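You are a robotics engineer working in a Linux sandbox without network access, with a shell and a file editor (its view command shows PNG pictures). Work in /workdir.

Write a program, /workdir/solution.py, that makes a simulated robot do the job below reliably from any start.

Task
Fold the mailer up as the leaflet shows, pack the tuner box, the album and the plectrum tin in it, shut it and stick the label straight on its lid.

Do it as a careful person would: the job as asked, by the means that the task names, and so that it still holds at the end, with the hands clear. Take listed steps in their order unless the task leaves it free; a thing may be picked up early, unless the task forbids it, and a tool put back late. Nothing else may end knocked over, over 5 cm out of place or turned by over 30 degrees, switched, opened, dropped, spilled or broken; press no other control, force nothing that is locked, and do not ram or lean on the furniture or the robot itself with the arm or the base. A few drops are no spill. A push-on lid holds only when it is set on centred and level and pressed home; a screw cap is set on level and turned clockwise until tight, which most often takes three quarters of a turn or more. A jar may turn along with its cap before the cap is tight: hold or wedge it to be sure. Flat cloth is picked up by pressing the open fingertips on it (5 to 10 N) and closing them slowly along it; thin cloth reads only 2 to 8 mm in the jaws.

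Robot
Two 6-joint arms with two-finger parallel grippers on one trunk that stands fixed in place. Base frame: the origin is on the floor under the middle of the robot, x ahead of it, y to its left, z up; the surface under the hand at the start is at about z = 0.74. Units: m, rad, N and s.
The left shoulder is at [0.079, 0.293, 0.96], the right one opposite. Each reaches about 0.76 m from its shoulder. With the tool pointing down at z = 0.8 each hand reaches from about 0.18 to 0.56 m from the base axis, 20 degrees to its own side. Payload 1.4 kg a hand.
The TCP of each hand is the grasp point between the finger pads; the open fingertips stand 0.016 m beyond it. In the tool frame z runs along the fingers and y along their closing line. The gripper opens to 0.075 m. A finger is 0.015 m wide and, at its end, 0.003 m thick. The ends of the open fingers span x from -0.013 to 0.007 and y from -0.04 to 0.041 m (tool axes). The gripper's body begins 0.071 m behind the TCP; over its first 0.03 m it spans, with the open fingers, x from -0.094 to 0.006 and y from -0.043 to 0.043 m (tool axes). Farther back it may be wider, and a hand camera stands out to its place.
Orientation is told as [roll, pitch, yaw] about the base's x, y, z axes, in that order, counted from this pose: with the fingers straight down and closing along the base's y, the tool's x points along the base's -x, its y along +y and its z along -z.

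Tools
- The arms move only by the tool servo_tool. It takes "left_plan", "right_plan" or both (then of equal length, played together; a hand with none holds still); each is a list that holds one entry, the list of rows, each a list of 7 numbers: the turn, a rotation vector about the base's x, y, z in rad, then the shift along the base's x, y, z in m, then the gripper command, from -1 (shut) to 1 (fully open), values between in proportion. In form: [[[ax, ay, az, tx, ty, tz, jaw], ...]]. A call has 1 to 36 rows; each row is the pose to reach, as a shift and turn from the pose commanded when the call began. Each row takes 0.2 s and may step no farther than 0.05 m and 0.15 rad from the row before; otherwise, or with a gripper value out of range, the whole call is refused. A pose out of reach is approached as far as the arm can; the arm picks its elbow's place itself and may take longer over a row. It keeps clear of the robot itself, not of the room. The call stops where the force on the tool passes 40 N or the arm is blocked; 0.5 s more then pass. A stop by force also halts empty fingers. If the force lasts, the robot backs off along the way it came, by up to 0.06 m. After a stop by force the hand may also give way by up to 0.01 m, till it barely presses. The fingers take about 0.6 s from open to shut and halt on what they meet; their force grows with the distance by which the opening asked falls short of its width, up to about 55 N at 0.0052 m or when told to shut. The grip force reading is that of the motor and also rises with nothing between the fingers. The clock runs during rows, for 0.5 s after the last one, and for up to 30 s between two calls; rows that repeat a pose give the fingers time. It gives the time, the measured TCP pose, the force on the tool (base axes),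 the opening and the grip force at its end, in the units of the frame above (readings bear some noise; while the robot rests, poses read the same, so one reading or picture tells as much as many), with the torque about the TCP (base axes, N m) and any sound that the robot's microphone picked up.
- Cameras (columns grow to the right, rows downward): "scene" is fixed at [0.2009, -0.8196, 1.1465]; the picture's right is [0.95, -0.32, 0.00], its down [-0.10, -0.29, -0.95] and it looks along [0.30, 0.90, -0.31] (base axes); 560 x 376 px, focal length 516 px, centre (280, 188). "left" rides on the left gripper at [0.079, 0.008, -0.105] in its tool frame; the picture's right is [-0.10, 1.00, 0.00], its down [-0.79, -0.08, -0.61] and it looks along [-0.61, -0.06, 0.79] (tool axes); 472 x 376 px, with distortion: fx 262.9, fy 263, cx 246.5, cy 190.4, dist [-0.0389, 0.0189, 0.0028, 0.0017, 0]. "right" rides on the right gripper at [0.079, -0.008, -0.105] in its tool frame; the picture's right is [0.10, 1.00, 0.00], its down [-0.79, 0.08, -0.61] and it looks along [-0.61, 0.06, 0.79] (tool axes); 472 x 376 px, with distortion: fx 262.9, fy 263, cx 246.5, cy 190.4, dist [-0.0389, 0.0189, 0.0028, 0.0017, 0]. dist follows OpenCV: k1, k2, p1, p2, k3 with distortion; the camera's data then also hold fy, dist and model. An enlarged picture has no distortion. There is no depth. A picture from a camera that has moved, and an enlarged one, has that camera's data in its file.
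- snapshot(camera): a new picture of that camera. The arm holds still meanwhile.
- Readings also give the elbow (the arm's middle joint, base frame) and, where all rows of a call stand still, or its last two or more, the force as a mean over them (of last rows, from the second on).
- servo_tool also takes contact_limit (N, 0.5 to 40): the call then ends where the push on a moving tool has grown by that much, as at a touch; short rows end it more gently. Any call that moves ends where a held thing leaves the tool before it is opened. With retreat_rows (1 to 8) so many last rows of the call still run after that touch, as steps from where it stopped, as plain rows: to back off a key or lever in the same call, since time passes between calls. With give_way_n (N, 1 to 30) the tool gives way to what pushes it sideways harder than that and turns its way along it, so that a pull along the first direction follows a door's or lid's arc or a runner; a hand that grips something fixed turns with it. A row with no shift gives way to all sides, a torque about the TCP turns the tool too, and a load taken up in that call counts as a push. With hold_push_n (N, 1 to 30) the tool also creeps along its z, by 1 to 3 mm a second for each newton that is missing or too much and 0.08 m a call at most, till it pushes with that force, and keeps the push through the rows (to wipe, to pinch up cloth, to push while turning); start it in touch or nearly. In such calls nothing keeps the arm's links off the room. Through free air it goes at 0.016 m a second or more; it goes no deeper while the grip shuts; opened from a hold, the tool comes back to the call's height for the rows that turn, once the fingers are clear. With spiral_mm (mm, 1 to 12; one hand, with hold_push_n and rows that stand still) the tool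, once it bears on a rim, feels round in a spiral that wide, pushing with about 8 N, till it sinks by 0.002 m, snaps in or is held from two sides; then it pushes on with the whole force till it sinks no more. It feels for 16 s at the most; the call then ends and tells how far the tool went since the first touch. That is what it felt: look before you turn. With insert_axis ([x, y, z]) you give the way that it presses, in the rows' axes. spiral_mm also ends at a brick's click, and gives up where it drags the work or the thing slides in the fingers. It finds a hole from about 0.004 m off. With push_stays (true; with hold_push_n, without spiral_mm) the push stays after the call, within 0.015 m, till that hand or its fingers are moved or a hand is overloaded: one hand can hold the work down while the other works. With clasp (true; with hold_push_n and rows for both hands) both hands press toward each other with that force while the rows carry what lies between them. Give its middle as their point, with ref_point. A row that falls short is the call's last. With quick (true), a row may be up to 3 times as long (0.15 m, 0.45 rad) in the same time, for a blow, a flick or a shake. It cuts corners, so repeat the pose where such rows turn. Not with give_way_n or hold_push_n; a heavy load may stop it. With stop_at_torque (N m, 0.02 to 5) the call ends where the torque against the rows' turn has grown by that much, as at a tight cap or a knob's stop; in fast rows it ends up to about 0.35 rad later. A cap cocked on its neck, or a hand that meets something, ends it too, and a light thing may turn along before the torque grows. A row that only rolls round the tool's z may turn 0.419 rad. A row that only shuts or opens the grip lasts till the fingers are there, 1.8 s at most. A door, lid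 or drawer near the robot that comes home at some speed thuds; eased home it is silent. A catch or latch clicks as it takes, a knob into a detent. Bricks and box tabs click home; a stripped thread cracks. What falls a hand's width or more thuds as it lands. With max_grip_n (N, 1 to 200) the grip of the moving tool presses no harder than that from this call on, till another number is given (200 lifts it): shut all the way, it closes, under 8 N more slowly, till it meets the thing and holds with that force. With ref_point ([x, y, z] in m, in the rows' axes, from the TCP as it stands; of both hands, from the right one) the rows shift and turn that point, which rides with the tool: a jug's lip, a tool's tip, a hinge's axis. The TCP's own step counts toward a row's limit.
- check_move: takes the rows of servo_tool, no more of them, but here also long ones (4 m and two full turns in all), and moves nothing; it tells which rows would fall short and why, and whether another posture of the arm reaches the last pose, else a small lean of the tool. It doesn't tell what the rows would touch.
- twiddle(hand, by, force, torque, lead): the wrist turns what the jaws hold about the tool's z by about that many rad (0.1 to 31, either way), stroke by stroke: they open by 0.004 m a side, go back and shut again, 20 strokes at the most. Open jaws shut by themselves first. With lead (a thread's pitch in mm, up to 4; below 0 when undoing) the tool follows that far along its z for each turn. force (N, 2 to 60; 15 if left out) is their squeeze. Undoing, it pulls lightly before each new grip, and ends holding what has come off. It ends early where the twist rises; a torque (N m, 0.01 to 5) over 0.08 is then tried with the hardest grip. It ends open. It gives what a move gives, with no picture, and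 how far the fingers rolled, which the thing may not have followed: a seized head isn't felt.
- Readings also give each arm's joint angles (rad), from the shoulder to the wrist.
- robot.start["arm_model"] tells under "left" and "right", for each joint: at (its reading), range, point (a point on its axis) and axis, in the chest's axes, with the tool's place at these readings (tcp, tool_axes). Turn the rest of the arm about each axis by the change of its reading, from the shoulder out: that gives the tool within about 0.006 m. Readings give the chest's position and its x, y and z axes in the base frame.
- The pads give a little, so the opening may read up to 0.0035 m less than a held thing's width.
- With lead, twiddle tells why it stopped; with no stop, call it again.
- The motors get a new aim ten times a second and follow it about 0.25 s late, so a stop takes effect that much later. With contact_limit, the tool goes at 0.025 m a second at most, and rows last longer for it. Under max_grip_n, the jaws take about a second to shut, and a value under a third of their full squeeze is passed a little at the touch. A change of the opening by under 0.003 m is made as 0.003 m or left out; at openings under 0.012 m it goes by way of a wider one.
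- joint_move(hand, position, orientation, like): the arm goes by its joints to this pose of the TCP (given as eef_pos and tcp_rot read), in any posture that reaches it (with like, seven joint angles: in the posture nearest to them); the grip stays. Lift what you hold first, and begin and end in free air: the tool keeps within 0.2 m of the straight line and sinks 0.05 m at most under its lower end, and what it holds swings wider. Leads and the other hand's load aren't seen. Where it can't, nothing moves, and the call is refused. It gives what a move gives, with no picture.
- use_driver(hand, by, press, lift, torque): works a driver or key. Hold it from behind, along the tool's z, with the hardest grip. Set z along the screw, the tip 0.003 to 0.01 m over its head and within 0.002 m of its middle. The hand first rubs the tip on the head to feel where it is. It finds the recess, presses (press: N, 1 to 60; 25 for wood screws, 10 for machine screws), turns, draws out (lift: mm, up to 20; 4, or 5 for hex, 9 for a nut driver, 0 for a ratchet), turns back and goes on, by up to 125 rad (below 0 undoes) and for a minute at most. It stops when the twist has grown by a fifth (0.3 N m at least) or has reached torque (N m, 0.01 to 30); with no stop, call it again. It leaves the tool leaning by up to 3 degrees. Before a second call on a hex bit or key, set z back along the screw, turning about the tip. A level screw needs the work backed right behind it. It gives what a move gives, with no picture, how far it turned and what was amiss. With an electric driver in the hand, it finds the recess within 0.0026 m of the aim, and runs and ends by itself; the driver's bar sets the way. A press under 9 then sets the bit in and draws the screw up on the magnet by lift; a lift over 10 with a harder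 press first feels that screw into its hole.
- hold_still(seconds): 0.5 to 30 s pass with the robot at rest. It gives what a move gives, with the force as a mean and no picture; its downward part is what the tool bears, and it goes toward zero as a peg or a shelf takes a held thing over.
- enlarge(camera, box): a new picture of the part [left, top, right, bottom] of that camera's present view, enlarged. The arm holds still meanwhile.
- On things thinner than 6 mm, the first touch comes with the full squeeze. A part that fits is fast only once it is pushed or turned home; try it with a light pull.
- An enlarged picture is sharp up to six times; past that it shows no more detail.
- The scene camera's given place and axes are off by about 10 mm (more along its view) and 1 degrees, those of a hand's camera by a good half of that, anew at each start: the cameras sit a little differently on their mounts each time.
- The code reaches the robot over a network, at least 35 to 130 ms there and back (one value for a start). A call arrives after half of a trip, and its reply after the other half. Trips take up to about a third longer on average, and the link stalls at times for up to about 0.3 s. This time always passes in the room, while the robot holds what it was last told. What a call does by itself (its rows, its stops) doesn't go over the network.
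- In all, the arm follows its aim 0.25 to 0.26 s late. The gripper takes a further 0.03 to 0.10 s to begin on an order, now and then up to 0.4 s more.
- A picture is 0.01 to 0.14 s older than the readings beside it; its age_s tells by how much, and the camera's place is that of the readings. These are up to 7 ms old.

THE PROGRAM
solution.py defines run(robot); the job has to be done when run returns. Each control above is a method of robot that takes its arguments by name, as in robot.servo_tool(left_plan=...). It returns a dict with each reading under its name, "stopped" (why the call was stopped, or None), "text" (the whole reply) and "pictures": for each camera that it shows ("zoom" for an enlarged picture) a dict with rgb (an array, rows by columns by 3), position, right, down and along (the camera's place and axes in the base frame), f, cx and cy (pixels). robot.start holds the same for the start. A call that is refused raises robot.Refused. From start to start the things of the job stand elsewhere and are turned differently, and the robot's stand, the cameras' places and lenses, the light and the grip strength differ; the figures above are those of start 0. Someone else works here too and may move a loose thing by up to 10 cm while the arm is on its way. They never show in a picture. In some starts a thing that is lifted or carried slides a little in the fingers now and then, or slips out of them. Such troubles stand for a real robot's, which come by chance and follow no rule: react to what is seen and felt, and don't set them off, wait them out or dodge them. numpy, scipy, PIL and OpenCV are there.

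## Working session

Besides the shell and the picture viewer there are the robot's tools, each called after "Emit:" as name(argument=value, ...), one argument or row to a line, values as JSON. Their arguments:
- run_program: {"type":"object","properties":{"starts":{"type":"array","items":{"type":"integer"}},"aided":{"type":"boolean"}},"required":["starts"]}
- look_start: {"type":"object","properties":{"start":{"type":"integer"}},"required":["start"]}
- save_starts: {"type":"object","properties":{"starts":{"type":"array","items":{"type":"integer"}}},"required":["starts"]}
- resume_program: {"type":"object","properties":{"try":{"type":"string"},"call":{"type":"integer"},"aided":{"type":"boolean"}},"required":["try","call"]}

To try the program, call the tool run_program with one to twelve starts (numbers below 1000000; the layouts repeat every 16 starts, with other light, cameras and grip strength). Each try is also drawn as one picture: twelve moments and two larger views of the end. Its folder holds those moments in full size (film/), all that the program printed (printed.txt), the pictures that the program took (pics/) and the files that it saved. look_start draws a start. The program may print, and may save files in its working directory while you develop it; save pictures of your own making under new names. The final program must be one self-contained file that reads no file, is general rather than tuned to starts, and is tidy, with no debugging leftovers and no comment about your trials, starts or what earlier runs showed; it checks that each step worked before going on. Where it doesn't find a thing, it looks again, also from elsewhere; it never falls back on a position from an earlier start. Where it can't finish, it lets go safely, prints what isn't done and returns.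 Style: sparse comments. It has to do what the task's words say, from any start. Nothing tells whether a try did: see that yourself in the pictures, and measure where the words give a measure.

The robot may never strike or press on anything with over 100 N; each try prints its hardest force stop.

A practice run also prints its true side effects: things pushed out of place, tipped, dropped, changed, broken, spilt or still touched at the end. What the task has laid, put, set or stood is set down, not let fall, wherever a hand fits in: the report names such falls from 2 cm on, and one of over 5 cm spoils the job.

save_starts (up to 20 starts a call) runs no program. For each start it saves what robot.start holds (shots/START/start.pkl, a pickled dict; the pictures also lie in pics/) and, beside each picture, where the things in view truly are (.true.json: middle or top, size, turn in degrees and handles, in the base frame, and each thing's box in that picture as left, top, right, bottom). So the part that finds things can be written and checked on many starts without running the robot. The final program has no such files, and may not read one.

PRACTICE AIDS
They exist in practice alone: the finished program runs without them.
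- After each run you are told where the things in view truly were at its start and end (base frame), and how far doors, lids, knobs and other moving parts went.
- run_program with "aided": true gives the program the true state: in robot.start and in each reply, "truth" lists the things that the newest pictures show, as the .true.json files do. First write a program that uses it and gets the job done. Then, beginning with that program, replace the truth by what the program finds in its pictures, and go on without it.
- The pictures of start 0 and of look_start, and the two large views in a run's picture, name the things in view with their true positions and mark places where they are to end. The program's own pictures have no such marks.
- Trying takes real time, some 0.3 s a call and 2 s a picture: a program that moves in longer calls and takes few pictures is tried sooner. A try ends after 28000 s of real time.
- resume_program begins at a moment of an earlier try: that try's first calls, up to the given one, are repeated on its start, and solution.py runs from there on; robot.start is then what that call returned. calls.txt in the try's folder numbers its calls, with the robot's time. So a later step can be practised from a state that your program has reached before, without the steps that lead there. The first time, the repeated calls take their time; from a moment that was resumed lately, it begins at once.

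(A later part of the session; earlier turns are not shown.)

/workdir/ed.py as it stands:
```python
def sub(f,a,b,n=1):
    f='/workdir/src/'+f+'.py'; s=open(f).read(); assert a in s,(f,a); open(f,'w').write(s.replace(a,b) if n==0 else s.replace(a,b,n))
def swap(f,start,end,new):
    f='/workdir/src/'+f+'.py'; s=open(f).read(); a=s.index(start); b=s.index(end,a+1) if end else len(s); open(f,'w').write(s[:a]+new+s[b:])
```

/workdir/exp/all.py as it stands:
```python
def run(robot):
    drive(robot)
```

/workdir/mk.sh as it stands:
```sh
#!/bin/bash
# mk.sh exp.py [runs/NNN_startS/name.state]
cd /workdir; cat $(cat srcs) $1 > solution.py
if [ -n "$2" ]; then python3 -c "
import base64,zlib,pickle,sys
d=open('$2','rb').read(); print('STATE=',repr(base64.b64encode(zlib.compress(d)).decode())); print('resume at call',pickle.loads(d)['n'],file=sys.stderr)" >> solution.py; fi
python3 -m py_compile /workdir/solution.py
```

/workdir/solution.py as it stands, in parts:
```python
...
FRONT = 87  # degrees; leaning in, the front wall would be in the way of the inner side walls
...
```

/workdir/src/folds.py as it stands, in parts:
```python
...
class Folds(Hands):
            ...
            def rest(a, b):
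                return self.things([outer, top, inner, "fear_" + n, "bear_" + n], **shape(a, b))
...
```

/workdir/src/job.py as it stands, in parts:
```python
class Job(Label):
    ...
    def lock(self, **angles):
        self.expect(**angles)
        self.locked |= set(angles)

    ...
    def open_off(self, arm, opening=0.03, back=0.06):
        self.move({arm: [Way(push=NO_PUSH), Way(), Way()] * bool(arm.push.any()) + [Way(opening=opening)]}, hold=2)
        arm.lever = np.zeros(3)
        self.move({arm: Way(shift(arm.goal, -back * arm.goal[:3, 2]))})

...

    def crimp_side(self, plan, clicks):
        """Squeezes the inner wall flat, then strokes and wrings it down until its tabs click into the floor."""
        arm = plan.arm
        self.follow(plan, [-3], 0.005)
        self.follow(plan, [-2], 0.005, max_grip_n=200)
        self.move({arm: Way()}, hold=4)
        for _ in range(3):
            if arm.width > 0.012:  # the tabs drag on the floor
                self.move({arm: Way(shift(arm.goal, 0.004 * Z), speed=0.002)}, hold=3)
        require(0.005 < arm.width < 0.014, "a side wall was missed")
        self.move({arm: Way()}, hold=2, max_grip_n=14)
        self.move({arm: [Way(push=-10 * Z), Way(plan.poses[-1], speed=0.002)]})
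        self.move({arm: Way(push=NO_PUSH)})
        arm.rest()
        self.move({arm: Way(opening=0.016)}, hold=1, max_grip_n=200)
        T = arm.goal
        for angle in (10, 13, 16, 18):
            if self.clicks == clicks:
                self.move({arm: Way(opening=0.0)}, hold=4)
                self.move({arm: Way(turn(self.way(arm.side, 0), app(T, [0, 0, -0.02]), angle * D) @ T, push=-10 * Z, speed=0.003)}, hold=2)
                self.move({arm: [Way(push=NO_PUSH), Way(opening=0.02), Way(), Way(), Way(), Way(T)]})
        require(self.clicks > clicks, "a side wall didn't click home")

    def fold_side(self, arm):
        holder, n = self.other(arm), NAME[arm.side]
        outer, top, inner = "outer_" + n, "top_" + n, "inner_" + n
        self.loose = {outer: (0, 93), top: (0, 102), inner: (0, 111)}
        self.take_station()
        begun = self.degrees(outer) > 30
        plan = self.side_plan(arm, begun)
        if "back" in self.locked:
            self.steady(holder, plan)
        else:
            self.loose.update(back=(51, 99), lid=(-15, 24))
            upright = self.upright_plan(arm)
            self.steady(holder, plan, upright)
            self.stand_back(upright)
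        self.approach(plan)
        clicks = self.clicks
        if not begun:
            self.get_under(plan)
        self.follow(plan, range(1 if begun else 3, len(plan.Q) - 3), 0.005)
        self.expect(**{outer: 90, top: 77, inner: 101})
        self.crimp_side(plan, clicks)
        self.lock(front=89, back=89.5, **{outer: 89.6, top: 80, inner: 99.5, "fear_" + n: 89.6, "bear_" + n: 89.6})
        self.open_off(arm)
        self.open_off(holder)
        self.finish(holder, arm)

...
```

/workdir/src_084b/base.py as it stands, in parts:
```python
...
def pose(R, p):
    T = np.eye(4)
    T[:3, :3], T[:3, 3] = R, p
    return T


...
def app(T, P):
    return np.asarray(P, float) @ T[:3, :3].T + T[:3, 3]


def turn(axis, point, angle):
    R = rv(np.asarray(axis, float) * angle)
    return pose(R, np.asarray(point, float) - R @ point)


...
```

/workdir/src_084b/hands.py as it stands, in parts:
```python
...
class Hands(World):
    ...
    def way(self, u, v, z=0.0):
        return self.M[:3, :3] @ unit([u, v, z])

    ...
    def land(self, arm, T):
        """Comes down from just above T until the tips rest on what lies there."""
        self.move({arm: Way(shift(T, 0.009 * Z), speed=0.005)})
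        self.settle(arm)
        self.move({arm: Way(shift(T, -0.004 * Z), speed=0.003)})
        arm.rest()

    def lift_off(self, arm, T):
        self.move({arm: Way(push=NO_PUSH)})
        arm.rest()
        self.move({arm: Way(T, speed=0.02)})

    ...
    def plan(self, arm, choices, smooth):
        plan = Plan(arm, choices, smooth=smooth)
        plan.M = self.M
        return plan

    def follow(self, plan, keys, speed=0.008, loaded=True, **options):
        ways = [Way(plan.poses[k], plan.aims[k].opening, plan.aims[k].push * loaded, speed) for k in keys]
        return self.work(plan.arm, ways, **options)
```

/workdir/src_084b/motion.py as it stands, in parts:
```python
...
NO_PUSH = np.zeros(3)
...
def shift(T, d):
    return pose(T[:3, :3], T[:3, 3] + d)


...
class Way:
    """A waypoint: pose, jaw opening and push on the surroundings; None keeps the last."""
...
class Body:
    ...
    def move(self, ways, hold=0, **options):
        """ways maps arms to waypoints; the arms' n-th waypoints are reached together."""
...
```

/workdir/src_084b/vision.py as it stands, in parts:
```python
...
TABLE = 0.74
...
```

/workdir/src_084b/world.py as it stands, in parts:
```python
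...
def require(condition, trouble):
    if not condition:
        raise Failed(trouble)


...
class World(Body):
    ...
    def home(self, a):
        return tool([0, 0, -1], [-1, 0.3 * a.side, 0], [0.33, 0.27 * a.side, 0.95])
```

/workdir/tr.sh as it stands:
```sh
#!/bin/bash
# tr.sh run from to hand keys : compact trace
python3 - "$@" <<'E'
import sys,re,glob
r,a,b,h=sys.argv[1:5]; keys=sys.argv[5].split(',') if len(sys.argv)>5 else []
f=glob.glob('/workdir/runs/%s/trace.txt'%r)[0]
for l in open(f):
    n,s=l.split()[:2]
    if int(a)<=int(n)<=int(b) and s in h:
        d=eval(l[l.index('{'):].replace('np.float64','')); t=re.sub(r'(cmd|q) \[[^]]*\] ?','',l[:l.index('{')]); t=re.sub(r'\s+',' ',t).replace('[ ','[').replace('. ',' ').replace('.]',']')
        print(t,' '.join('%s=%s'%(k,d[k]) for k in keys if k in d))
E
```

Emit:
resume_program(
  try="084_start39",
  call=352,
  aided=true,
)

```text
start 39: the program ran to its end; ended at 984 s after 86 calls; force stops 0; side effects: none; picture: runs/089_start39/film.png
truly, at the start (base frame, m): mailer middle [0.357, -0.152, 0.741], turned -107.0 degrees; tuner box middle [0.413, 0.193, 0.749], turned -82.0 degrees; mailer inside top [0.361, -0.154, 0.743], turned -107.0 degrees; album middle [0.608, 0.075, 0.748], turned 138.0 degrees; plectrum tin middle [0.297, 0.194, 0.748], turned 51.0 degrees; label middle [0.445, -0.439, 0.815], turned -88.0 degrees; mailer right outer wall middle [0.315, -0.286, 0.741], turned to 0.0 degrees (shut 90.0, open 0.0); mailer right wall top middle [0.305, -0.319, 0.741], turned to 0.0 degrees (shut 90.0, open 0.0); mailer right front ear middle [0.224, -0.253, 0.741], turned to -0.0 degrees (shut 90.0, open 0.0); mailer right inner wall middle [0.295,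 -0.352, 0.741], turned to 0.0 degrees (shut 90.0, open 0.0); mailer right back ear middle [0.409, -0.31, 0.741], turned to 0.0 degrees (shut 90.0, open 0.0); mailer front wall middle [0.263, -0.123, 0.741], turned to 0.0 degrees (shut 90.0, open 0.0); mailer back wall middle [0.451, -0.182, 0.741], turned to -0.0 degrees (shut 90.0, open 0.0); mailer right lid wing middle [0.508, -0.326, 0.741], turned to 0.0 degrees (shut 90.0, open 0.0); label feeder middle [0.471, -0.438, 0.777], turned -88.0 degrees; mailer lid middle [0.543, -0.21, 0.741], turned to -0.0 degrees (shut 90.0, open 0.0)
truly, at the end (base frame, m): mailer middle [0.371, 0.028, 0.741], turned -92.0 degrees; tuner box middle [0.407, 0.402, 0.749], turned 17.0 degrees; mailer inside top [0.375, 0.028, 0.743], turned -92.0 degrees; album middle [0.52, 0.407, 0.748], turned -165.0 degrees; plectrum tin middle [0.29, 0.396, 0.748], turned -132.0 degrees; label middle [0.445, -0.439, 0.815], turned -88.0 degrees; mailer tuck flap middle [0.445, 0.026, 0.962], turned to 0.0 degrees (shut 90.0, open 0.0); mailer right lid wing middle [0.438, -0.095, 0.871], turned to 0.7 degrees (shut 90.0, open 0.0); mailer left lid wing middle [0.446, 0.146, 0.871], turned to 1.2 degrees (shut 90.0, open 0.0); mailer left wall top middle [0.375, 0.133, 0.805], turned to 78.8 degrees (shut 90.0, open 0.0); mailer lid middle [0.442, 0.026, 0.869], turned to 0.3 degrees (shut 90.0, open 0.0); mailer left front ear middle [0.337, 0.135, 0.773], turned to 89.6 degrees (shut 90.0, open 0.0); mailer right front ear middle [0.329, -0.08, 0.773], turned to 80.9 degrees (shut 90.0, open 0.0); mailer left outer wall middle [0.375, 0.137, 0.773], turned to 89.6 degrees (shut 90.0, open 0.0); mailer left inner wall middle [0.375, 0.13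, 0.775], turned to 100.4 degrees (shut 90.0, open 0.0); mailer right inner wall middle [0.364, -0.181, 0.742], turned to 0.2 degrees (shut 90.0, open 0.0)
truly, parts that move: mailer right outer wall turns from 90 (shut) to 0 (open) degrees: 0 at the start, 0 to 4.5 on the way, 0.1 at the end; mailer right wall top turns from 90 (shut) to 0 (open) degrees: 0 at the start, 0 to 0.4 on the way, 0.4 at the end; mailer right front ear turns from 90 (shut) to 0 (open) degrees: -0 at the start, -0 to 80.9 on the way, 80.9 at the end; mailer right inner wall turns from 90 (shut) to 0 (open) degrees: 0 at the start, 0 to 0.3 on the way, 0.2 at the end; mailer right back ear turns from 90 (shut) to 0 (open) degrees: 0 at the start, 0 to 92 on the way, 91.7 at the end; mailer front wall turns from 90 (shut) to 0 (open) degrees: 0 at the start, 0 to 92 on the way, 87.4 at the end; mailer back wall turns from 90 (shut) to 0 (open) degrees: -0 at the start, -0 to 92 on the way, 87.8 at the end; mailer right lid wing turns from 90 (shut) to 0 (open) degrees: 0 at the start, 0 to 0.8 on the way, 0.7 at the end
```

```bash
cd /workdir; cat runs/089_start39/log.txt | cut -c1-220; ./tr.sh 089_start39 415 470 l box,back,front,outer_l,top_l,inner_l | cut -c1-200
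```

```text
    sight 365 l 0.78 [ 0.7 10.9 -2.9]
383 squeezed l goal [ -8.6 105.4  15.7] at [-11.5 100.5  15.6] rot [-0.3  1.1 -0.5] F [-2.1 -2.7  9.3] w 0.0084 {'fear_l': 89.7, 'outer_l': 90.1, 'inner_l': 111.9, 'top_l': 68.2, 'front': 91.2, 'bear_l': 89.7, 'fear_r': 
  FAILED: test
  look 394 3 share 0.75 moved [ 7. -5.] -0.3 err [-0.9  0.9] 0.3 back 84/86.1(0.5) lid 3/1.1(0.4) outer_l 49/50.5(0.8) top_l 66/44.8(0.0) inner_l 43/62.9(0.5)
    sight 407 l 0.75 [ 1.3  6.4 -0.2]
  !! call 427 heard: click, click
  look 437 3 share 0.84 moved [ 5. -9.] 0.4 err [-0.7  0.9] 0.2 back 89/87.8(0.3) lid -3/0.3(0.5) outer_l 90/89.6(0.9) top_l 80/78.8(0.9) inner_l 99/100.4(0.8)
result None
    438  {'wing_l': 1.2, 'top_l': 78.8, 'inner_l': 100.4, 'back': np.float64(87.8)} ([0.371, 0.028, 0.741], -92.0, 0)
415 l goal [-9.9 200.7 92.9] at [-7.8 202.8 91.9] push [0 0 0] F [0.4 -1.6 -1.9] w 0.0598  box=[1.4, -3.7, -0.1, 0.0] front=86.4 outer_l=50.3 top_l=44.7 inner_l=62.9
418 l goal [-8.5 93.9 21.1] at [-17.5 91.7 13.9] push [0 0 -2] F [-1.6 0.6 0.6] w 0.0324  box=[3.8, -5.4, 1.2, 0.0] back=88.3 front=86.4 outer_l=88.4 top_l=65.9 inner_l=94.2
419 l goal [-8.5 97.4 18.4] at [-12.1 92.6 15.4] push [0 0 0] F [-2.3 0.9 1 ] w 0.0257  box=[3.8, -5.4, 1.2, 0.0] back=88.3 front=86.4 outer_l=88.7 top_l=66.2 inner_l=97.2
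420 l goal [-8.6 105.1 16.4] at [-11.3 99.8 15.1] push [0 0 0] F [-1.1 -3.3 7.5] w 0.0086  box=[3.8, -5.4, 1.2, 0.0] front=86.3 outer_l=90.0 top_l=69.8 inner_l=110.3
421 l goal [-8.6 105.1 16.4] at [-11.2 99.8 15.1] push [0 0 0] F [-1 -3 8.3] w 0.0086  box=[3.8, -5.4, 1.2, 0.0] front=86.3 outer_l=90.1 top_l=69.8 inner_l=110.3
422 l goal [-8.6 105.1 16.4] at [-11.1 99.8 15.1] push [0 0 0] F [-1.5 -3.2 7.6] w 0.0086  box=[3.8, -5.4, 1.2, 0.0] front=86.3 outer_l=90.0 top_l=69.8 inner_l=110.3
423 l goal [-8.6 105 10.8] at [-10.5 99.2 16.5] push [0 0 -10] F [-5.7 3.7 20.4] w 0.0091  box=[3.8, -5.4, 1.2, 0.0] front=86.3 outer_l=90.4 top_l=71.7 inner_l=108.5
424 l goal [-8.6 105 10.8] at [-11.8 99.8 14.6] push [0 0 0] F [-6.3 4 8 ] w 0.0091  box=[3.8, -5.4, 0.2, 0.0] front=86.3 outer_l=90.4 top_l=71.9 inner_l=108.2
425 l goal [-11.8 99.8 14.6] at [-13 99.4 11.9] push [0 0 0] F [0.2 0.5 -0.1] w 0.0163  box=[3.8, -5.4, 0.2, 0.0] back=87.1 front=86.4 outer_l=89.8 top_l=69.6 inner_l=108.1
426 l goal [-11.8 99.8 14.6] at [-12.4 98.8 12.1] push [0 0 0] F [-0.6 5.2 2.7] w 0.0094  box=[3.8, -6.4, 0.2, 0.0] back=87.0 front=86.3 outer_l=90.4 top_l=67.5 inner_l=112.5
427 l goal [-11.8 102.9 15.2] at [-8.2 97.4 13.8] push [0 0 -10] F [-5.5 15.5 15.2] w 0.0144  box=[6.9, -10.3, 0.2, 0.0] back=87.1 front=86.5 outer_l=90.5 top_l=79.8 inner_l=100.6
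428 l goal [-11.8 99.8 14.6] at [-13.8 99.1 13.3] push [0 0 0] F [1.6 -1.1 -1 ] w 0.0197  box=[6.9, -10.3, 0.2, 1.0] front=87.3 outer_l=89.6 top_l=78.8 inner_l=100.4
429 l goal [-11.8 99.8 14.6] at [-13.7 99.3 13.8] push [0 0 0] F [1.7 -1 -1.3] w 0.0298  box=[6.9, -10.3, 0.2, 1.0] front=87.3 outer_l=89.6 top_l=78.8 inner_l=100.4
430 l goal [-36.1 94 69.1] at [-31.9 91.7 70.7] push [0 0 0] F [-0 0.5 -1.1] w 0.0298  box=[6.9, -10.3, 0.2, 1.0] front=87.4 outer_l=89.6 top_l=78.8 inner_l=100.4
434 l goal [-89.1 194 380.5] at [-91.6 193 384 ] push [0 0 0] F [0.5 -1.2 -1.2] w 0.0298  box=[5.9, -10.3, 0.2, 0.0] back=87.8 outer_l=89.6 top_l=78.8 inner_l=100.4
```

```bash
cd /workdir; python3 - <<'E'
from ed import *
swap('job','    def crimp_side(self','    def fold_side(','''    def crimp_side(self, plan, clicks):
        """Squeezes the inner wall flat, then strokes and wrings it down until its tabs click; gives the wall's place."""
        arm, between_pads = plan.arm, [0, 0, -0.025]
        self.follow(plan, [-3], 0.005)
        self.follow(plan, [-2], 0.005, max_grip_n=200)
        self.move({arm: Way()}, hold=4)
        for _ in range(3):
            if arm.width > 0.012:  # the tabs drag on the floor
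                self.move({arm: Way(shift(arm.goal, 0.004 * Z), speed=0.002)}, hold=3)
        require(0.005 < arm.width < 0.014, "a side wall was missed")
        self.move({arm: Way()}, hold=2, max_grip_n=14)
        self.move({arm: [Way(push=-10 * Z), Way(plan.poses[-1], speed=0.002)]})
        self.move({arm: Way(push=NO_PUSH)})
        arm.rest()
        T, wall = arm.goal, app(arm.at, between_pads)
        self.move({arm: Way(opening=0.02)}, hold=1, max_grip_n=200)
        for angle in (10, 13, 16, 18):
            if self.clicks == clicks:
                self.move({arm: Way(opening=0.0)}, hold=4)
                self.move({arm: Way(turn(self.way(arm.side, 0), app(T, between_pads), angle * D) @ T, push=-10 * Z, speed=0.003)}, hold=2)
                wall = app(arm.at, between_pads)
                self.move({arm: [Way(push=NO_PUSH), Way(opening=0.02), Way(), Way(), Way(), Way(T)]})
        require(self.clicks > clicks, "a side wall didn't click home")
        return wall

    def press_top(self, arm, wall):
        """Presses the shut fingertips on top of a side wall, so that its tabs go fully home."""
        top = pose(arm.goal[:3, :3], [*(wall - 0.0025 * self.way(0, arm.side))[:2], TABLE + 0.066])
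        self.move({arm: [Way(opening=0.026), Way(), Way(shift(top, 0.012 * Z), speed=0.015), Way(opening=0.0)]}, hold=2)
        self.land(arm, top)
        self.move({arm: Way(push=-27 * Z)}, hold=2, again=0)
        self.lift_off(arm, shift(top, 0.04 * Z))

''')
sub('job','''        self.crimp_side(plan, clicks)
        self.lock(front=89, back=89.5, **{outer: 89.6, top: 80, inner: 99.5, "fear_" + n: 89.6, "bear_" + n: 89.6})
        self.open_off(arm)
''','''        self.press_top(arm, self.crimp_side(plan, clicks))
        self.lock(front=89, back=89.5, **{outer: 89.6, top: 88, inner: 91.5, "fear_" + n: 89.6, "bear_" + n: 89.6})
''')
E
cat src/table.py
```

```text
STATION = np.array([0.365, 0.008, -4 * D])  # where the mailer suits both arms best
GRIP = 25.0  # N on the things to be packed
DRAG = 10.0  # N with which each hand presses on the blank to slide it


def placed(x):
    return pose(rv(Z * x[2]), [x[0], x[1], TABLE])


class Table(Folds):
    """Finding the things on the table and moving them about."""

    def overview(self):
        """Finds the things to be packed and the label, and maps the free table."""
        self.edge = self.corners()[:, 0].min() - 0.01
        views = []
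        for arm, point, way in ((self.left, (0.68, 0.06), (0.7, -0.25)), (self.left, (0.5, 0.33), (0.3, 0)), (self.left, (0.3, 0.3), (0.1, 0)),
                                (self.right, (0.68, -0.06), (0.7, 0.25)), (self.right, (0.44, -0.31), (0.25, 0))):
            self.watch(arm, [*point, TABLE], [*way, -1], 0.4)
            views.append(self.picture(arm.name))
        views.append(self.picture("scene"))
        for name in ITEMS:
            self.seek_item(name, views)
        self.seek_label(views)
        self.bare = bare_table(views) | covered([item.corners() for item in self.items.values()], 0.015) | covered(flat_outlines(self.M), 0.009)
        self.bare &= ~covered([self.fixed], 0.012)

    def search(self, find, views, spots):
        """What find makes of these pictures, or else of new ones taken of these spots."""
        found = find(views) if views else None
        for spot in spots:
            if found is not None:
                break
            arm = self.left if spot[1] > -0.03 else self.right
            self.watch(arm, [*spot[:2], TABLE], [0.3, 0, -1], 0.33)
            found = find([self.picture(arm.name), self.picture("scene")])
        return found

    def seek_item(self, name, views=()):
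        last = [self.items.pop(name).T[:2, 3]] if name in self.items else []
        spots = last + [(0.33, 0.25), (0.55, 0.2), (0.45, 0.45), (0.35, 0.0), (0.45, -0.3)]
        item = self.search(lambda v: find_item(v, name, GRID[..., 0] > self.edge), views, spots)
        require(item, "the %s was not found" % name)
        self.items[name] = item

    def seek_label(self, views=()):
        last = [] if self.label is None else [self.label[:2, 3]]
        label = self.search(find_label, views, last + [(0.5, -0.25), (0.5, -0.42), (0.5, 0.3)])
        require(label is not None, "the label was not found")
        self.label = label
        feeder = Block(self.label @ pose(np.eye(3), [0.026, 0, -FEEDER[2]]), FEEDER)
        self.fixed = np.vstack([feeder.points(), Block(self.label, [*LABEL, 0.001]).points()])

    def best_station(self, edge):
        """The handiest place for the mailer that is clear of the feeder and the leaflet and behind that edge."""
        room = cv2.distanceTransform((self.bare | (GRID[..., 0] < 0.35)).astype(np.uint8), cv2.DIST_L2, 5) * CELL
        rim = each(frames(np.eye(4), self.angles)[RIM_PANEL[RIM_CUT]], RIM_AT[RIM_CUT])
        rim = rim[rim[:, 2] < 0.03]

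        def cost(x):
            P = app(placed(x), rim)
            near = np.maximum(0.02 - room[tuple((cells(P) // 16)[:, ::-1].T)], 0)
            return np.sum(((x - STATION) / [0.015, 0.025, 7 * D]) ** 2) + np.sum((near / 0.012) ** 2) + (max(edge - P[:, 0].min(), 0) / 0.004) ** 2
        return placed(min((STATION + np.subtract(k, (7, 4, 4)) * [0.007, 0.01, 3 * D] for k in np.ndindex(16, 9, 9)), key=cost))

    def make_room(self):
        """Sets aside what lies where the blank and the hands are to go, and slides the blank into place."""
        stations = self.best_station(self.edge), self.best_station(self.edge - 0.05), placed(STATION)
        outlines = [P for M in stations for t in (0, 0.33, 0.67, 1) for P in flat_outlines(blend(self.M, M, t))[::1 if t else 99]]
        needed = covered(outlines, 0.02) | covered([P for M in stations for P in flat_outlines(M)], 0.05)
        for name in sorted(ITEMS, key=lambda n: -self.items[n].T[1, 3]):
            if (covered([self.items[name].corners()]) & needed).any():
                self.set_aside(name, *self.fetch(name))
        self.drag_to(stations[0])

    def grip_plan(self, arm, name):
        item, choices = self.items[name], []
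        things, opening = self.things([name]), min(item.size[1] + 0.026, 0.075)
        reach = item.T[:3, 3] - arm.chain.point[0]
        for s in (-1, 1):
            along, across = s * item.T[:3, 0], s * item.T[:3, 1]
            leans = [(Y, -across, 9), (Y, 0.0, 15), (Z, -Z * np.cos(0.33) - along * np.sin(0.33), 6)]
            offset = -np.sign(along @ reach) * ramp(np.linalg.norm(reach[:2]), (0.5, 0.6), (0, item.size[0] / 2 - 0.018))
            down = Aim(item.T[:3, 3] + offset * along + 0.002 * Z, leans=leans, opening=opening, things=things, other=self.occupied(self.other(arm)))
            choices.append([Aim(down.at + 0.05 * Z, leans=leans, opening=opening, things=things), down])
        return self.plan(arm, choices, 10)

    def find_near(self, name, view):
        item = self.items[name]
        return find_item([view], name, covered([item.corners()], 0.04), item.T[2, 3] - TABLE)

    def fetch(self, name):
        """Takes an item across its width; gives the arm and the item's pose in the hand."""
        for _ in range(5):
            item = self.items[name]
            arm = self.left if item.T[1, 3] > -0.1 else self.right
            plan = self.grip_plan(arm, name)
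            self.travel(arm, plan.Q[0], plan.aims[0].opening)
            self.settle(arm, tol=0.002, tries=2)
            seen = self.find_near(name, self.picture(arm.name))
            if seen is None:
                self.seek_item(name)
                continue
            self.items[name], error = seen, seen.T[:3, 3] - item.T[:3, 3]
            twist = (yaw_of(seen.T) - yaw_of(item.T) + np.pi / 2) % np.pi - np.pi / 2
            if np.linalg.norm(error) > 0.015 or abs(twist) > 0.2:
                continue
            above, down = [shift(turn(Z, item.T[:3, 3], twist) @ T, error) for T in plan.poses]
            self.move({arm: Way(above)})
            self.land(arm, down)
            self.move({arm: Way(shift(arm.goal, 0.002 * Z))})
            self.move({arm: Way(opening=0.0)}, hold=6, max_grip_n=GRIP)
            if abs(arm.width - item.size[1]) < 0.007:
                across = unit(arm.at[:3, 1] * [-1, -1, 0])
                middle = seen.T[:3, 3] + across * (across @ (arm.at[:3, 3] - seen.T[:3, 3]))
                del self.items[name]
                self.carrier = arm
                return arm, inv(arm.at) @ pose(np.c_[np.cross(across, Z), across, Z], middle)
            self.move({arm: [Way(opening=0.075), Way(), Way(), Way(above)]}, max_grip_n=200)
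            self.seek_item(name)
        raise Failed("the %s could not be picked up" % name)

    def put_plan(self, arm, held, width, T, offsets, firm, up=Z):
        """How to set a held thing down at T, by way of a row of offsets."""
        leans, things = [(held[:3, 0], T[:3, 0], firm), (held[:3, 2], up, 40)], self.things()
        aims = [Aim(T[:3, 3] + d, held[:3, 3], leans, width + 0.01, things=things, other=self.occupied(self.other(arm))) for d in (*offsets, 0)]
        return self.plan(arm, [aims], 2)

    def put(self, name, held, plan):
        """Carries an item along a plan, sets it down and sees where it lies."""
        arm, width = plan.arm, ITEMS[name][1]
        for leg in (lambda: self.move({arm: Way(shift(arm.goal, 0.04 * Z), speed=0.015)}),
                    lambda: self.travel(arm, plan.Q[0], 0.0, 0.035),
                    lambda: self.move({arm: [Way(T, speed=0.02) for T in plan.poses[:2]]}),
                    lambda: self.move({arm: [Way(T, speed=0.008) for T in (*plan.poses[1:-1], shift(plan.poses[-1], 0.012 * Z))]})):
            last = Block(arm.at @ held, ITEMS[name])
            leg()
            if arm.width < width - 0.008:
                self.carrier, self.items[name] = None, last
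                self.move({arm: Way(shift(arm.goal, 0.03 * Z), width + 0.01)}, max_grip_n=200)
                return self.seek_item(name)
        self.land(arm, plan.poses[-1])
        self.move({arm: Way(opening=width + 0.01)}, hold=2, max_grip_n=200)
        T = plan.poses[-1] @ held
        self.carrier, self.items[name] = None, Block(pose(rv(Z * yaw_of(T)), T[:3, 3]), ITEMS[name])
        self.move({arm: [Way(T, speed=0.012) for T in plan.poses[-2:0:-1]]})
        self.items[name] = self.find_near(name, self.picture(arm.name)) or self.items[name]

    def set_aside(self, name, arm, held):
        here = (arm.at @ held)[:3, 3]
        taken = covered([item.corners() for item in self.items.values()] + flat_outlines(self.M) + flat_outlines(placed(STATION)), 0.075)
        free = cv2.erode((self.bare & (GRID[..., 0] > self.edge)).astype(np.uint8), np.ones((31, 31), np.uint8)).astype(bool) & ~taken
        reach = np.linalg.norm(GRID - arm.chain.point[0][:2], axis=-1)
        cost = np.linalg.norm(GRID - here[:2], axis=-1) + 3 * np.abs(reach - np.clip(reach, 0.26, 0.45)) + 3 * np.maximum(0.39 - arm.side * GRID[..., 1], 0) + ~free
        spot = np.r_[GRID[np.unravel_index(cost.argmin(), cost.shape)], TABLE]
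        inward = yaw_of(np.c_[arm.chain.point[0] - spot])
        plan = self.put_plan(arm, held, ITEMS[name][1], placed([*spot[:2], inward]), [0.05 * Z, 0.04 * Z], 2)
        self.put(name, held, plan)

    def drag_to(self, goal):
        """Slides the flat blank with the fingertips of both hands."""
        arms = self.left, self.right
        for _ in range(5):
            distance, angle = gap(self.M, goal)
            if distance < 0.011 and angle < 3.5 * D:
                return
            plans = {}
            for a in arms:
                leans, points = [(Z, unit([0.1, -0.25 * a.side, -1]), 2)], [app(blend(self.M, goal, t), [0.01, 0.135 * a.side, THICK]) for t in (0, 0.5, 1)]
                aims = [Aim(p, leans=leans, push=-DRAG * Z, things=self.things()) for p in points]
                plans[a] = self.plan(a, [[Aim(points[0] + 0.03 * Z, leans=leans, things=self.things())] + aims], 4)
            for a in arms:
                self.travel(a, plans[a].Q[0], 0.0)
                self.land(a, plans[a].poses[1])
            pull = {a: 0.45 * DRAG * (p.aims[3].at - p.aims[1].at) / max(np.linalg.norm(p.aims[3].at - p.aims[1].at), 0.008) for a, p in plans.items()}
            self.move({a: [Way(push=-DRAG * Z), Way(push=pull[a] - DRAG * Z), *[Way(T, speed=0.006) for T in p.poses[2:]]] for a, p in plans.items()})
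            for _ in range(3):
                short = {a: (p.poses[3] - a.at)[:3, 3] * [1, 1, 0] for a, p in plans.items()}
                if max(map(np.linalg.norm, short.values())) > 0.004:
                    self.move({a: Way(shift(a.goal, 0.8 * d), speed=0.004) for a, d in short.items()})
            self.move({a: Way(push=-DRAG * Z) for a in arms})
            self.move({a: [Way(pose(a.goal[:3, :3], a.at[:3, 3]), push=NO_PUSH), Way(shift(a.at, 0.05 * Z))] for a in arms})
            self.M = goal
            self.park(*arms)
            self.look(0.024)
        raise Failed("the blank could not be slid into place")

    def packed(self, name):
        """Whether an item lies in the mailer, clear of where the lid's flaps come down."""
        u, v, _ = app(inv(self.M), self.items[name].corners()).T
        return np.abs(v).max() < 0.09 and -0.052 < u.min() and u.max() < 0.068

    def pack(self, name, v, level):
        """Lays an item in the mailer at v, on what lies there up to that level."""
        if name not in self.items:
            self.seek_item(name)
        for _ in range(5):
            if self.packed(name):
                self.park(self.left, self.right)
                self.look()
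                return
            arm, held = self.fetch(name)
            T = self.M @ pose(rv(Z * arm.side * np.pi / 2), [-0.002, v, THICK + level])
            over, low = [(z - level) * Z - ahead * self.way(1, 0) for z, ahead in ((0.085, 0.015), (0.05, 0.012))]
            # The hand leans away from the upright lid, which its wrist would meet.
            plan = self.put_plan(arm, held, ITEMS[name][1], T, [over + self.way(0, 1) * (0.2 * arm.side - v), over, low], 25, self.way(-0.12, 0, 1))
            if max(plan.costs[:-1]) > 15 or plan.costs[-1] > 90:
                self.set_aside(name, arm, held)
            else:
                self.put(name, held, plan)
        raise Failed("the %s is not packed" % name)
```

```bash
cd /workdir; cat src/label.py src/main.py; cat rep.py
```

```text
ROOT = pose(np.c_[Z, -X, -Y], [0, 0, 0])  # the pinched label in the hand: x along it, z out of its face
LID = 0.0655  # height of the shut lid
FIELD = np.array([0.002, -0.02])  # where on the lid the leaflet has the label


class Label(Table):
    """Taking the label off its feeder and sticking it on the lid."""

    def peel_plan(self, arm):
        R = self.label[:3, :3] @ rv(Y * 35 * D)
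        keys = (-0.04, 0.01, 0.026), (0, 0, 0.026), (0, 0, 0), (0.008, 0.02, 0), (0.02, 0.05, 0), (0.035, 0.08, 0), (0.035, 0.12, 0), (0.035, 0.16, 0)
        aims = [Aim(app(self.label, [NIP - LABEL[0] / 2 + x, 0, z]), leans=[(-Y, R[:, 2], 25), (Z, R[:, 0], 15)], opening=opening,
                    things=self.things(["feeder"]), other=self.occupied(self.other(arm))) for x, z, opening in keys]
        return self.plan(arm, [aims], 2)

    def peel(self, arm):
        """Pinches the label's free end and peels it off its backing."""
        self.seek_label()
        plan = self.peel_plan(arm)
        self.travel(arm, plan.Q[0], 0.026)
        self.settle(arm)
        seen, share = fit_label([self.picture(arm.name)], self.label)
        require(share > 0.45 and gap(seen, self.label)[0] < 0.02, "the label has moved")
        plan.poses = [seen @ inv(self.label) @ T for T in plan.poses]
        self.follow(plan, (0, 1), 0.004)
        self.settle(arm)
        self.follow(plan, [2])
        self.move({arm: Way()}, hold=3)
        self.follow(plan, range(3, 8), 0.004)
        self.peeled = True

    def lay_plan(self, arm, root, sag, pitches):
        """Sets the label's far end down first and lets the rest down behind it."""
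        far, u, choices = self.spot(FIELD[0] + LABEL[0] / 2 - 0.002, FIELD[1], LID), self.way(1, 0), []
        for p in np.array(pitches) * D:
            leans = [(root[:3, 1], self.way(0, 1), 60), (root[:3, 0], u * np.cos(p) - Z * np.sin(p), 12), (root[:3, 0], u, 1.5)]
            hang, aims = (p + 0.8 * sag, p + sag), []
            for slopes, up in ((hang, 0.025), (hang, 0), ((0.8 * p, 0.7 * p), 0), ((0.57 * p, 0.35 * p), 0), ((0.33 * p, 0), 0), ((0, 0), 0.001)):
                reach, drop = bent(LABEL[0] - NIP, [p, *slopes])
                aims.append(Aim(far - reach * u + (drop + up) * Z, root[:3, 3], leans, things=self.things(), other=self.occupied(self.other(arm))))
            choices.append(aims)
        plan = self.plan(arm, choices, 2)
        plan.pitch = pitches[plan.choice]
        return plan

    def see_held_label(self, arm, root, sag):
        """How the label sits in the hand and hangs, as seen together with the mailer."""
        points = [self.spot(u, v, z) for u in (-0.07, 0.07) for v in (-0.11, 0.11) for z in (0, 0.17)]
        views = [v for v in (self.zoom(c, points, 0.01) for c in (self.other(arm).name, "scene")) if v]
        fit = Fit(views, self.M, self.angles, self.locked)
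        fit.refine((14, 9, 5, 3, 3), {}, 0.001)
        if fit.share < 0.4:
            fit = self.look(0.016)
            views = fit.views
        self.M = fit.M
        for k, view in enumerate(views):
            view.T = inv(fit.camera(k))
        x, share = fit_rim(views, [v.im[..., 2] for v in views], lambda x: app(arm.at @ nudge(root, x), hanging(sag + x[6])),
                           (0.008, 0.005, 0.003, 0.04, 0.1, 0.08, 0.15))
        return nudge(root, x), sag + x[6], share

    def stick_label(self):
        helper, arm = self.left, self.right
        self.park(helper)
        if not self.peeled:
            self.peel(arm)
        root, sag = ROOT, 0.15
        plan = self.lay_plan(arm, root, sag, (35, 45, 55))
        self.travel(arm, arm.chain.ik(shift(plan.poses[0], 0.03 * Z), plan.Q[0])[0], 0.0, 0.05)
        self.watch(helper, self.spot(0.02, -0.02, 0.1), self.way(-0.45, -0.55, -0.7), 0.25)
        for _ in range(3):
            root, sag, share = self.see_held_label(arm, root, sag)
            self.peeled = share > 0.3
            require(self.peeled, "the label isn't in the hand")
            plan = self.lay_plan(arm, root, sag, [plan.pitch])
            self.follow(plan, [0])
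            self.settle(arm)
        for T in plan.poses[1:]:
            self.move({arm: Way(T, speed=0.003)})
            self.settle(arm, tries=1)
        hold = self.dab_plan(helper, [(FIELD[0] + 0.01, FIELD[1] + 0.005)], 0.0, 10, (-0.3, -0.5))
        self.travel(helper, hold.Q[0], 0.0)
        self.land(helper, hold.poses[1])
        self.move({helper: Way(push=-10 * Z)})
        self.move({arm: Way(opening=0.016)}, hold=2)
        self.peeled = False
        self.move({arm: [Way(shift(arm.goal, -back * self.way(1, 0) - down * Z), speed=0.003)
                         for back, down in ((0.006, 0.003), (0.012, 0.006), (0.02, 0.008), (0.03, 0.008), (0.045, 0.005), (0.06, -0.02))]})
        self.let_up(hold)
        self.park(helper, arm)

    def dab_plan(self, arm, spots, opening, force, lean):
        choices, things, other = [], self.things(["lid", "tuck"]), self.occupied(self.other(arm))
        for s in (-1, 1):
            leans, aims = [(Z, self.way(*lean, -1), 2), (Y * s, self.way(0, 1), 20 if opening else 0)], []
            for p in spots:
                aims += [Aim(self.spot(*p, LID + 0.025), leans=leans, opening=opening, other=other),
                         Aim(self.spot(*p, LID), leans=leans, opening=opening, push=-force * Z, things=things, other=other)]
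            choices.append(aims)
        return self.plan(arm, choices, 8)

    def dab(self, arm, spots, opening, force):
        """Presses on the lid with the fingertips, at one spot after another; gives how far it stood proud."""
        plan = self.dab_plan(arm, spots, opening, force, (0.1, -0.2 * arm.side))
        poses = self.approach(plan)
        for above, down in zip(poses[::2], poses[1::2]):
            self.move({arm: [Way(above), Way(shift(down, -0.003 * Z), speed=0.005), Way(push=-force * Z)]}, hold=2)
            proud = (arm.at - down)[2, 3]
            self.move({arm: [Way(push=NO_PUSH), Way(above, speed=0.01)]})
        DEV('proud', proud * 1000)
        return proud

    def smooth_label(self):
        self.look()
        for opening in (0.016, 0.054):
            self.dab(self.right, [FIELD + [u, 0] for u in (0, 0.022, 0.044, -0.022, -0.044)], opening, 8)
        self.park(self.right)


def run(robot):
    job = Job(robot)
    steps = job.steps()
    for k, (_, step, *args) in enumerate(steps):
        trouble = job.attempt(step, *args)
        if trouble:
            job.peeled = False
            job.attempt(job.let_go)
            print("Stopped because %s. Not done: %s." % (trouble, ", ".join(s[0] for s in steps[k:])))
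            return
    print("The mailer is packed, shut and labelled.")
import sys,glob,re
for d in sorted(glob.glob('/workdir/runs/%s*/'%sys.argv[1])):
    print('#####',d.split('/')[-2]); L=open(d+'log.txt').read().split('\n'); step=''
    for i,l in enumerate(L):
        l=re.sub(r'\s+',' ',l).strip(); show=False
        if l.startswith('=='):
            k=int(l.split()[1]); step=k; show=bool(re.search('pack the plec|smooth|stick',l))
        elif l.startswith('plan'): show=max(map(int,re.findall(r'\d+',l[l.index('['):])))>100
        elif l.startswith('sight'):
            v=list(map(float,re.findall(r'-?[\d.]+',l[5:]))); show=v[1]<0.36 or max(map(abs,v[2:]))>15
        elif l.startswith('look'):
            show=float(l.split()[4])<0.5
            m=re.search(r'err \[ ?(\S+) (\S+) ?\] (\S+)',l)
            show|=bool(m) and (max(abs(float(m[1])),abs(float(m[2])))>6 or abs(float(m[3]))>2)
            show|=any(abs(float(a)-float(b))>8 for a,b in re.findall(r'(-?\d+)/(-?[\d.]+)\(',l))
        elif l.startswith('labelfit'): show=False
        elif l.startswith(('item','label')):
            v=re.findall(r'-?\d+\.\d+',l); show=float(v[0])<(0.75 if l[0]=='i' else 1.3)
        elif l.startswith('held'): show=not L[i+1].strip().startswith('held')
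        elif 'click' in l and 'FAILED' not in l: show=False
        elif l.startswith('proud'): show=not -9<float(l.split()[1])<3
        else: show=bool(l)
        if show: print('[%s]'%step,l.replace('; the commanded pose is now the measured one','').replace('the force on the tool passed its limit','force').replace('approached as far as the arm can','')[:int(sys.argv[2]) if len(sys.argv)>2 else 150])
    t=open(d+'printed.txt').read().strip().split('\n')
    if 'Error' in t[-1]: print(t[-1][:200])
```

```bash
cd /workdir; ./mk.sh exp/all.py; cp solution.py keep_090.py
```

```text
(no output)
```

Emit:
run_program(
  starts=[48,50,51,53,56,59,60,61,52,58,55,57],
  aided=true,
)

```text
start 48: the program ran to its end; ended at 1733 s after 780 calls; force stops 0; side effects: none; picture: runs/090_start48/film.png
truly, at the start (base frame, m): mailer middle [0.388, -0.068, 0.741], turned -99.0 degrees; tuner box middle [0.374, 0.299, 0.749], turned -35.0 degrees; mailer inside top [0.392, -0.068, 0.743], turned -99.0 degrees; album middle [0.529, 0.21, 0.748], turned -82.0 degrees; plectrum tin middle [0.264, 0.238, 0.748], turned -91.0 degrees; label middle [0.512, -0.298, 0.815], turned -105.0 degrees; mailer right inner wall middle [0.356, -0.274, 0.742], turned to 0.0 degrees (shut 90.0, open 0.0); mailer right wall top middle [0.361, -0.241, 0.742], turned to 0.0 degrees (shut 90.0, open 0.0); mailer right outer wall middle [0.367, -0.206, 0.742], turned to 0.0 degrees (shut 90.0, open 0.0); mailer right front ear middle [0.272, -0.186, 0.741], turned to 0.0 degrees (shut 90.0, open 0.0); label feeder middle [0.537, -0.305, 0.777], turned -105.0 degrees; mailer right back ear middle [0.463, -0.216, 0.741], turned to 0.0 degrees (shut 90.0, open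 0.0)
truly, at the end (base frame, m): label middle [0.365, -0.015, 0.804], turned -92.0 degrees; mailer left wall top middle [0.369, 0.113, 0.804], turned to 92.6 degrees (shut 90.0, open 0.0); mailer right wall top middle [0.361, -0.097, 0.804], turned to 92.8 degrees (shut 90.0, open 0.0); mailer left lid wing middle [0.368, 0.104, 0.779], turned to 92.3 degrees (shut 90.0, open 0.0); mailer left outer wall middle [0.369, 0.117, 0.773], turned to 89.6 degrees (shut 90.0, open 0.0); mailer left inner wall middle [0.369, 0.11, 0.773], turned to 86.7 degrees (shut 90.0, open 0.0); mailer right lid wing middle [0.361, -0.087, 0.779], turned to 92.6 degrees (shut 90.0, open 0.0); mailer right outer wall middle [0.361, -0.1, 0.773], turned to 89.6 degrees (shut 90.0, open 0.0); mailer right inner wall middle [0.361, -0.093, 0.773], turned to 86.6 degrees (shut 90.0, open 0.0); mailer lid middle [0.365, 0.008, 0.802], turned to 90.9 degrees (shut 90.0, open 0.0); mailer front wall middle [0.298, 0.011, 0.773], turned to 89.2 degrees (shut 90.0, open 0.0); mailer tuck flap middle [0.301, 0.011, 0.772], turned to 88.7 degrees (shut 90.0, open 0.0)
truly, parts that move: mailer right inner wall turns from 90 (shut) to 0 (open) degrees: 0 at the start, 0 to 110.9 on the way, 86.6 at the end; mailer right wall top turns from 90 (shut) to 0 (open) degrees: 0 at the start, 0 to 98.1 on the way, 92.8 at the end; mailer right outer wall turns from 90 (shut) to 0 (open) degrees: 0 at the start, -0.1 to 90.4 on the way, 89.6 at the end; mailer right front ear turns from 90 (shut) to 0 (open) degrees: 0 at the start, -22 to 151.6 on the way, 89.6 at the end; mailer right back ear turns from 90 (shut) to 0 (open) degrees: 0 at the start, -13.5 to 159 on the way, 89.6 at the end; mailer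 left inner wall turns from 90 (shut) to 0 (open) degrees: 0 at the start, -0.1 to 108.9 on the way, 86.7 at the end; mailer left wall top turns from 90 (shut) to 0 (open) degrees: 0 at the start, 0 to 98.7 on the way, 92.6 at the end; mailer left front ear turns from 90 (shut) to 0 (open) degrees: 0 at the start, -22 to 140 on the way, 89.6 at the end
DONE 20

start 50: the program ran to its end; ended at 1637 s after 773 calls; force stops 2, the hardest at 40 N; side effects: none; picture: runs/090_start50/film.png
truly, at the start (base frame, m): mailer middle [0.378, 0.014, 0.741], turned -82.0 degrees; tuner box middle [0.567, 0.339, 0.749], turned -69.0 degrees; mailer inside top [0.382, 0.014, 0.743], turned -82.0 degrees; album middle [0.435, 0.329, 0.748], turned 64.0 degrees; plectrum tin middle [0.343, 0.34, 0.748], turned -11.0 degrees; label middle [0.543, -0.262, 0.815], turned -94.0 degrees; mailer left inner wall middle [0.349, 0.221, 0.741], turned to 0.0 degrees (shut 90.0, open 0.0); mailer left wall top middle [0.353, 0.187, 0.741], turned to 0.0 degrees (shut 90.0, open 0.0); mailer left outer wall middle [0.358, 0.152, 0.741], turned to 0.0 degrees (shut 90.0, open 0.0); mailer left front ear middle [0.263, 0.134, 0.741], turned to -0.0 degrees (shut 90.0, open 0.0); mailer left back ear middle [0.455, 0.161, 0.741], turned to 0.0 degrees (shut 90.0, open 0.0); mailer front wall middle [0.281, 0.0, 0.741], turned to 0.0 degrees (shut 90.0, open 0.0); mailer left lid wing middle [0.555, 0.16, 0.741], turned to 0.0 degrees (shut 90.0, open 0.0); mailer back wall middle [0.475, 0.027, 0.741], turned to -0.0 degrees (shut 90.0, open 0.0); mailer right inner wall middle [0.407, -0.193, 0.741], turned to 0.0 degrees (shut 90.0, open 0.0); mailer right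 wall top middle [0.402, -0.159, 0.741], turned to 0.0 degrees (shut 90.0, open 0.0)
truly, at the end (base frame, m): label middle [0.366, -0.03, 0.804], turned -94.0 degrees; mailer left wall top middle [0.371, 0.104, 0.804], turned to 91.9 degrees (shut 90.0, open 0.0); mailer right wall top middle [0.356, -0.106, 0.805], turned to 90.2 degrees (shut 90.0, open 0.0); mailer left lid wing middle [0.37, 0.095, 0.779], turned to 92.1 degrees (shut 90.0, open 0.0); mailer left outer wall middle [0.371, 0.107, 0.773], turned to 89.6 degrees (shut 90.0, open 0.0); mailer left inner wall middle [0.37, 0.1, 0.773], turned to 87.4 degrees (shut 90.0, open 0.0); mailer right lid wing middle [0.357, -0.097, 0.779], turned to 92.7 degrees (shut 90.0, open 0.0); mailer right outer wall middle [0.356, -0.109, 0.773], turned to 89.6 degrees (shut 90.0, open 0.0); mailer right inner wall middle [0.357, -0.102, 0.773], turned to 89.1 degrees (shut 90.0, open 0.0); mailer lid middle [0.364, -0.001, 0.802], turned to 90.9 degrees (shut 90.0, open 0.0); mailer front wall middle [0.297, 0.003, 0.773], turned to 89.3 degrees (shut 90.0, open 0.0); mailer tuck flap middle [0.3, 0.003, 0.772], turned to 88.7 degrees (shut 90.0, open 0.0)
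truly, parts that move: mailer left inner wall turns from 90 (shut) to 0 (open) degrees: 0 at the start, -0.1 to 110 on the way, 87.4 at the end; mailer left wall top turns from 90 (shut) to 0 (open) degrees: 0 at the start, 0 to 97.9 on the way, 91.9 at the end; mailer left outer wall turns from 90 (shut) to 0 (open) degrees: 0 at the start, 0 to 90.4 on the way, 89.6 at the end; mailer left front ear turns from 90 (shut) to 0 (open) degrees: -0 at the start, -18.3 to 137.6 on the way, 89.6 at the end; mailer left back ear turns from 90 (shut) to 0 (open) degrees: 0 at the start, -27.8 to 155.2 on the way, 89.6 at the end; mailer front wall turns from 90 (shut) to 0 (open) degrees: 0 at the start, 0 to 144.3 on the way, 89.3 at the end; mailer left lid wing turns from 90 (shut) to 0 (open) degrees: 0 at the start, -0.4 to 161.1 on the way, 92.1 at the end; mailer back wall turns from 90 (shut) to 0 (open) degrees: -0 at the start, -0 to 147.8 on the way, 91.1 at the end
DONE 20

start 51: the program ran to its end; ended at 1671 s after 774 calls; force stops 0; side effects: none; picture: runs/090_start51/film.png
truly, at the start (base frame, m): mailer middle [0.364, -0.008, 0.741], turned -90.0 degrees; tuner box middle [0.432, 0.293, 0.749], turned 22.0 degrees; mailer inside top [0.368, -0.008, 0.743], turned -90.0 degrees; album middle [0.573, 0.24, 0.748], turned 86.0 degrees; plectrum tin middle [0.256, 0.31, 0.748], turned -111.0 degrees; label middle [0.484, -0.266, 0.815], turned -97.0 degrees; mailer left inner wall middle [0.365, 0.201, 0.741], turned to 0.0 degrees (shut 90.0, open 0.0); mailer left wall top middle [0.365, 0.167, 0.741], turned to 0.0 degrees (shut 90.0, open 0.0); mailer left outer wall middle [0.365, 0.132, 0.741], turned to 0.0 degrees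 (shut 90.0, open 0.0); mailer left front ear middle [0.268, 0.128, 0.741], turned to -0.0 degrees (shut 90.0, open 0.0); mailer left back ear middle [0.461, 0.126, 0.741], turned to 0.0 degrees (shut 90.0, open 0.0); label feeder middle [0.51, -0.269, 0.777], turned -97.0 degrees; mailer front wall middle [0.266, -0.007, 0.741], turned to 0.0 degrees (shut 90.0, open 0.0); mailer left lid wing middle [0.56, 0.111, 0.741], turned to 0.0 degrees (shut 90.0, open 0.0); mailer back wall middle [0.462, -0.009, 0.741], turned to -0.0 degrees (shut 90.0, open 0.0); mailer right inner wall middle [0.362, -0.217, 0.741], turned to 0.0 degrees (shut 90.0, open 0.0)
truly, at the end (base frame, m): mailer middle [0.378, 0.009, 0.741], turned -97.0 degrees; label middle [0.376, -0.011, 0.804], turned -96.0 degrees; mailer right wall top middle [0.365, -0.096, 0.804], turned to 92.6 degrees (shut 90.0, open 0.0); mailer left wall top middle [0.39, 0.113, 0.804], turned to 90.5 degrees (shut 90.0, open 0.0); mailer left front ear middle [0.353, 0.118, 0.772], turned to 89.6 degrees (shut 90.0, open 0.0); mailer left lid wing middle [0.388, 0.104, 0.779], turned to 92.1 degrees (shut 90.0, open 0.0); mailer right lid wing middle [0.366, -0.086, 0.779], turned to 92.9 degrees (shut 90.0, open 0.0); mailer right outer wall middle [0.365, -0.099, 0.773], turned to 89.6 degrees (shut 90.0, open 0.0); mailer left outer wall middle [0.39, 0.117, 0.773], turned to 89.6 degrees (shut 90.0, open 0.0); mailer right inner wall middle [0.366, -0.092, 0.773], turned to 86.7 degrees (shut 90.0, open 0.0); mailer left inner wall middle [0.389, 0.11, 0.773], turned to 88.8 degrees (shut 90.0, open 0.0); mailer lid middle [0.378, 0.009, 0.802], turned to 90.8 degrees (shut 90.0, open 0.0); label feeder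 middle [0.509, -0.266, 0.777], turned -100.0 degrees; mailer front wall middle [0.311, 0.017, 0.773], turned to 89.2 degrees (shut 90.0, open 0.0); mailer tuck flap middle [0.314, 0.016, 0.772], turned to 88.8 degrees (shut 90.0, open 0.0)
truly, parts that move: mailer left inner wall turns from 90 (shut) to 0 (open) degrees: 0 at the start, 0 to 110.7 on the way, 88.8 at the end; mailer left wall top turns from 90 (shut) to 0 (open) degrees: 0 at the start, 0 to 98.5 on the way, 90.5 at the end; mailer left outer wall turns from 90 (shut) to 0 (open) degrees: 0 at the start, 0 to 90.4 on the way, 89.6 at the end; mailer left front ear turns from 90 (shut) to 0 (open) degrees: -0 at the start, -21.8 to 142.1 on the way, 89.6 at the end; mailer left back ear turns from 90 (shut) to 0 (open) degrees: 0 at the start, -27.3 to 148.6 on the way, 89.6 at the end; mailer front wall turns from 90 (shut) to 0 (open) degrees: 0 at the start, 0 to 145.6 on the way, 89.2 at the end; mailer left lid wing turns from 90 (shut) to 0 (open) degrees: 0 at the start, -1.3 to 161 on the way, 92.1 at the end; mailer back wall turns from 90 (shut) to 0 (open) degrees: -0 at the start, -0.1 to 147.2 on the way, 91.2 at the end
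DONE 20

start 53: the program ran to its end; ended at 1799 s after 851 calls; force stops 0; side effects: none; picture: runs/090_start53/film.png
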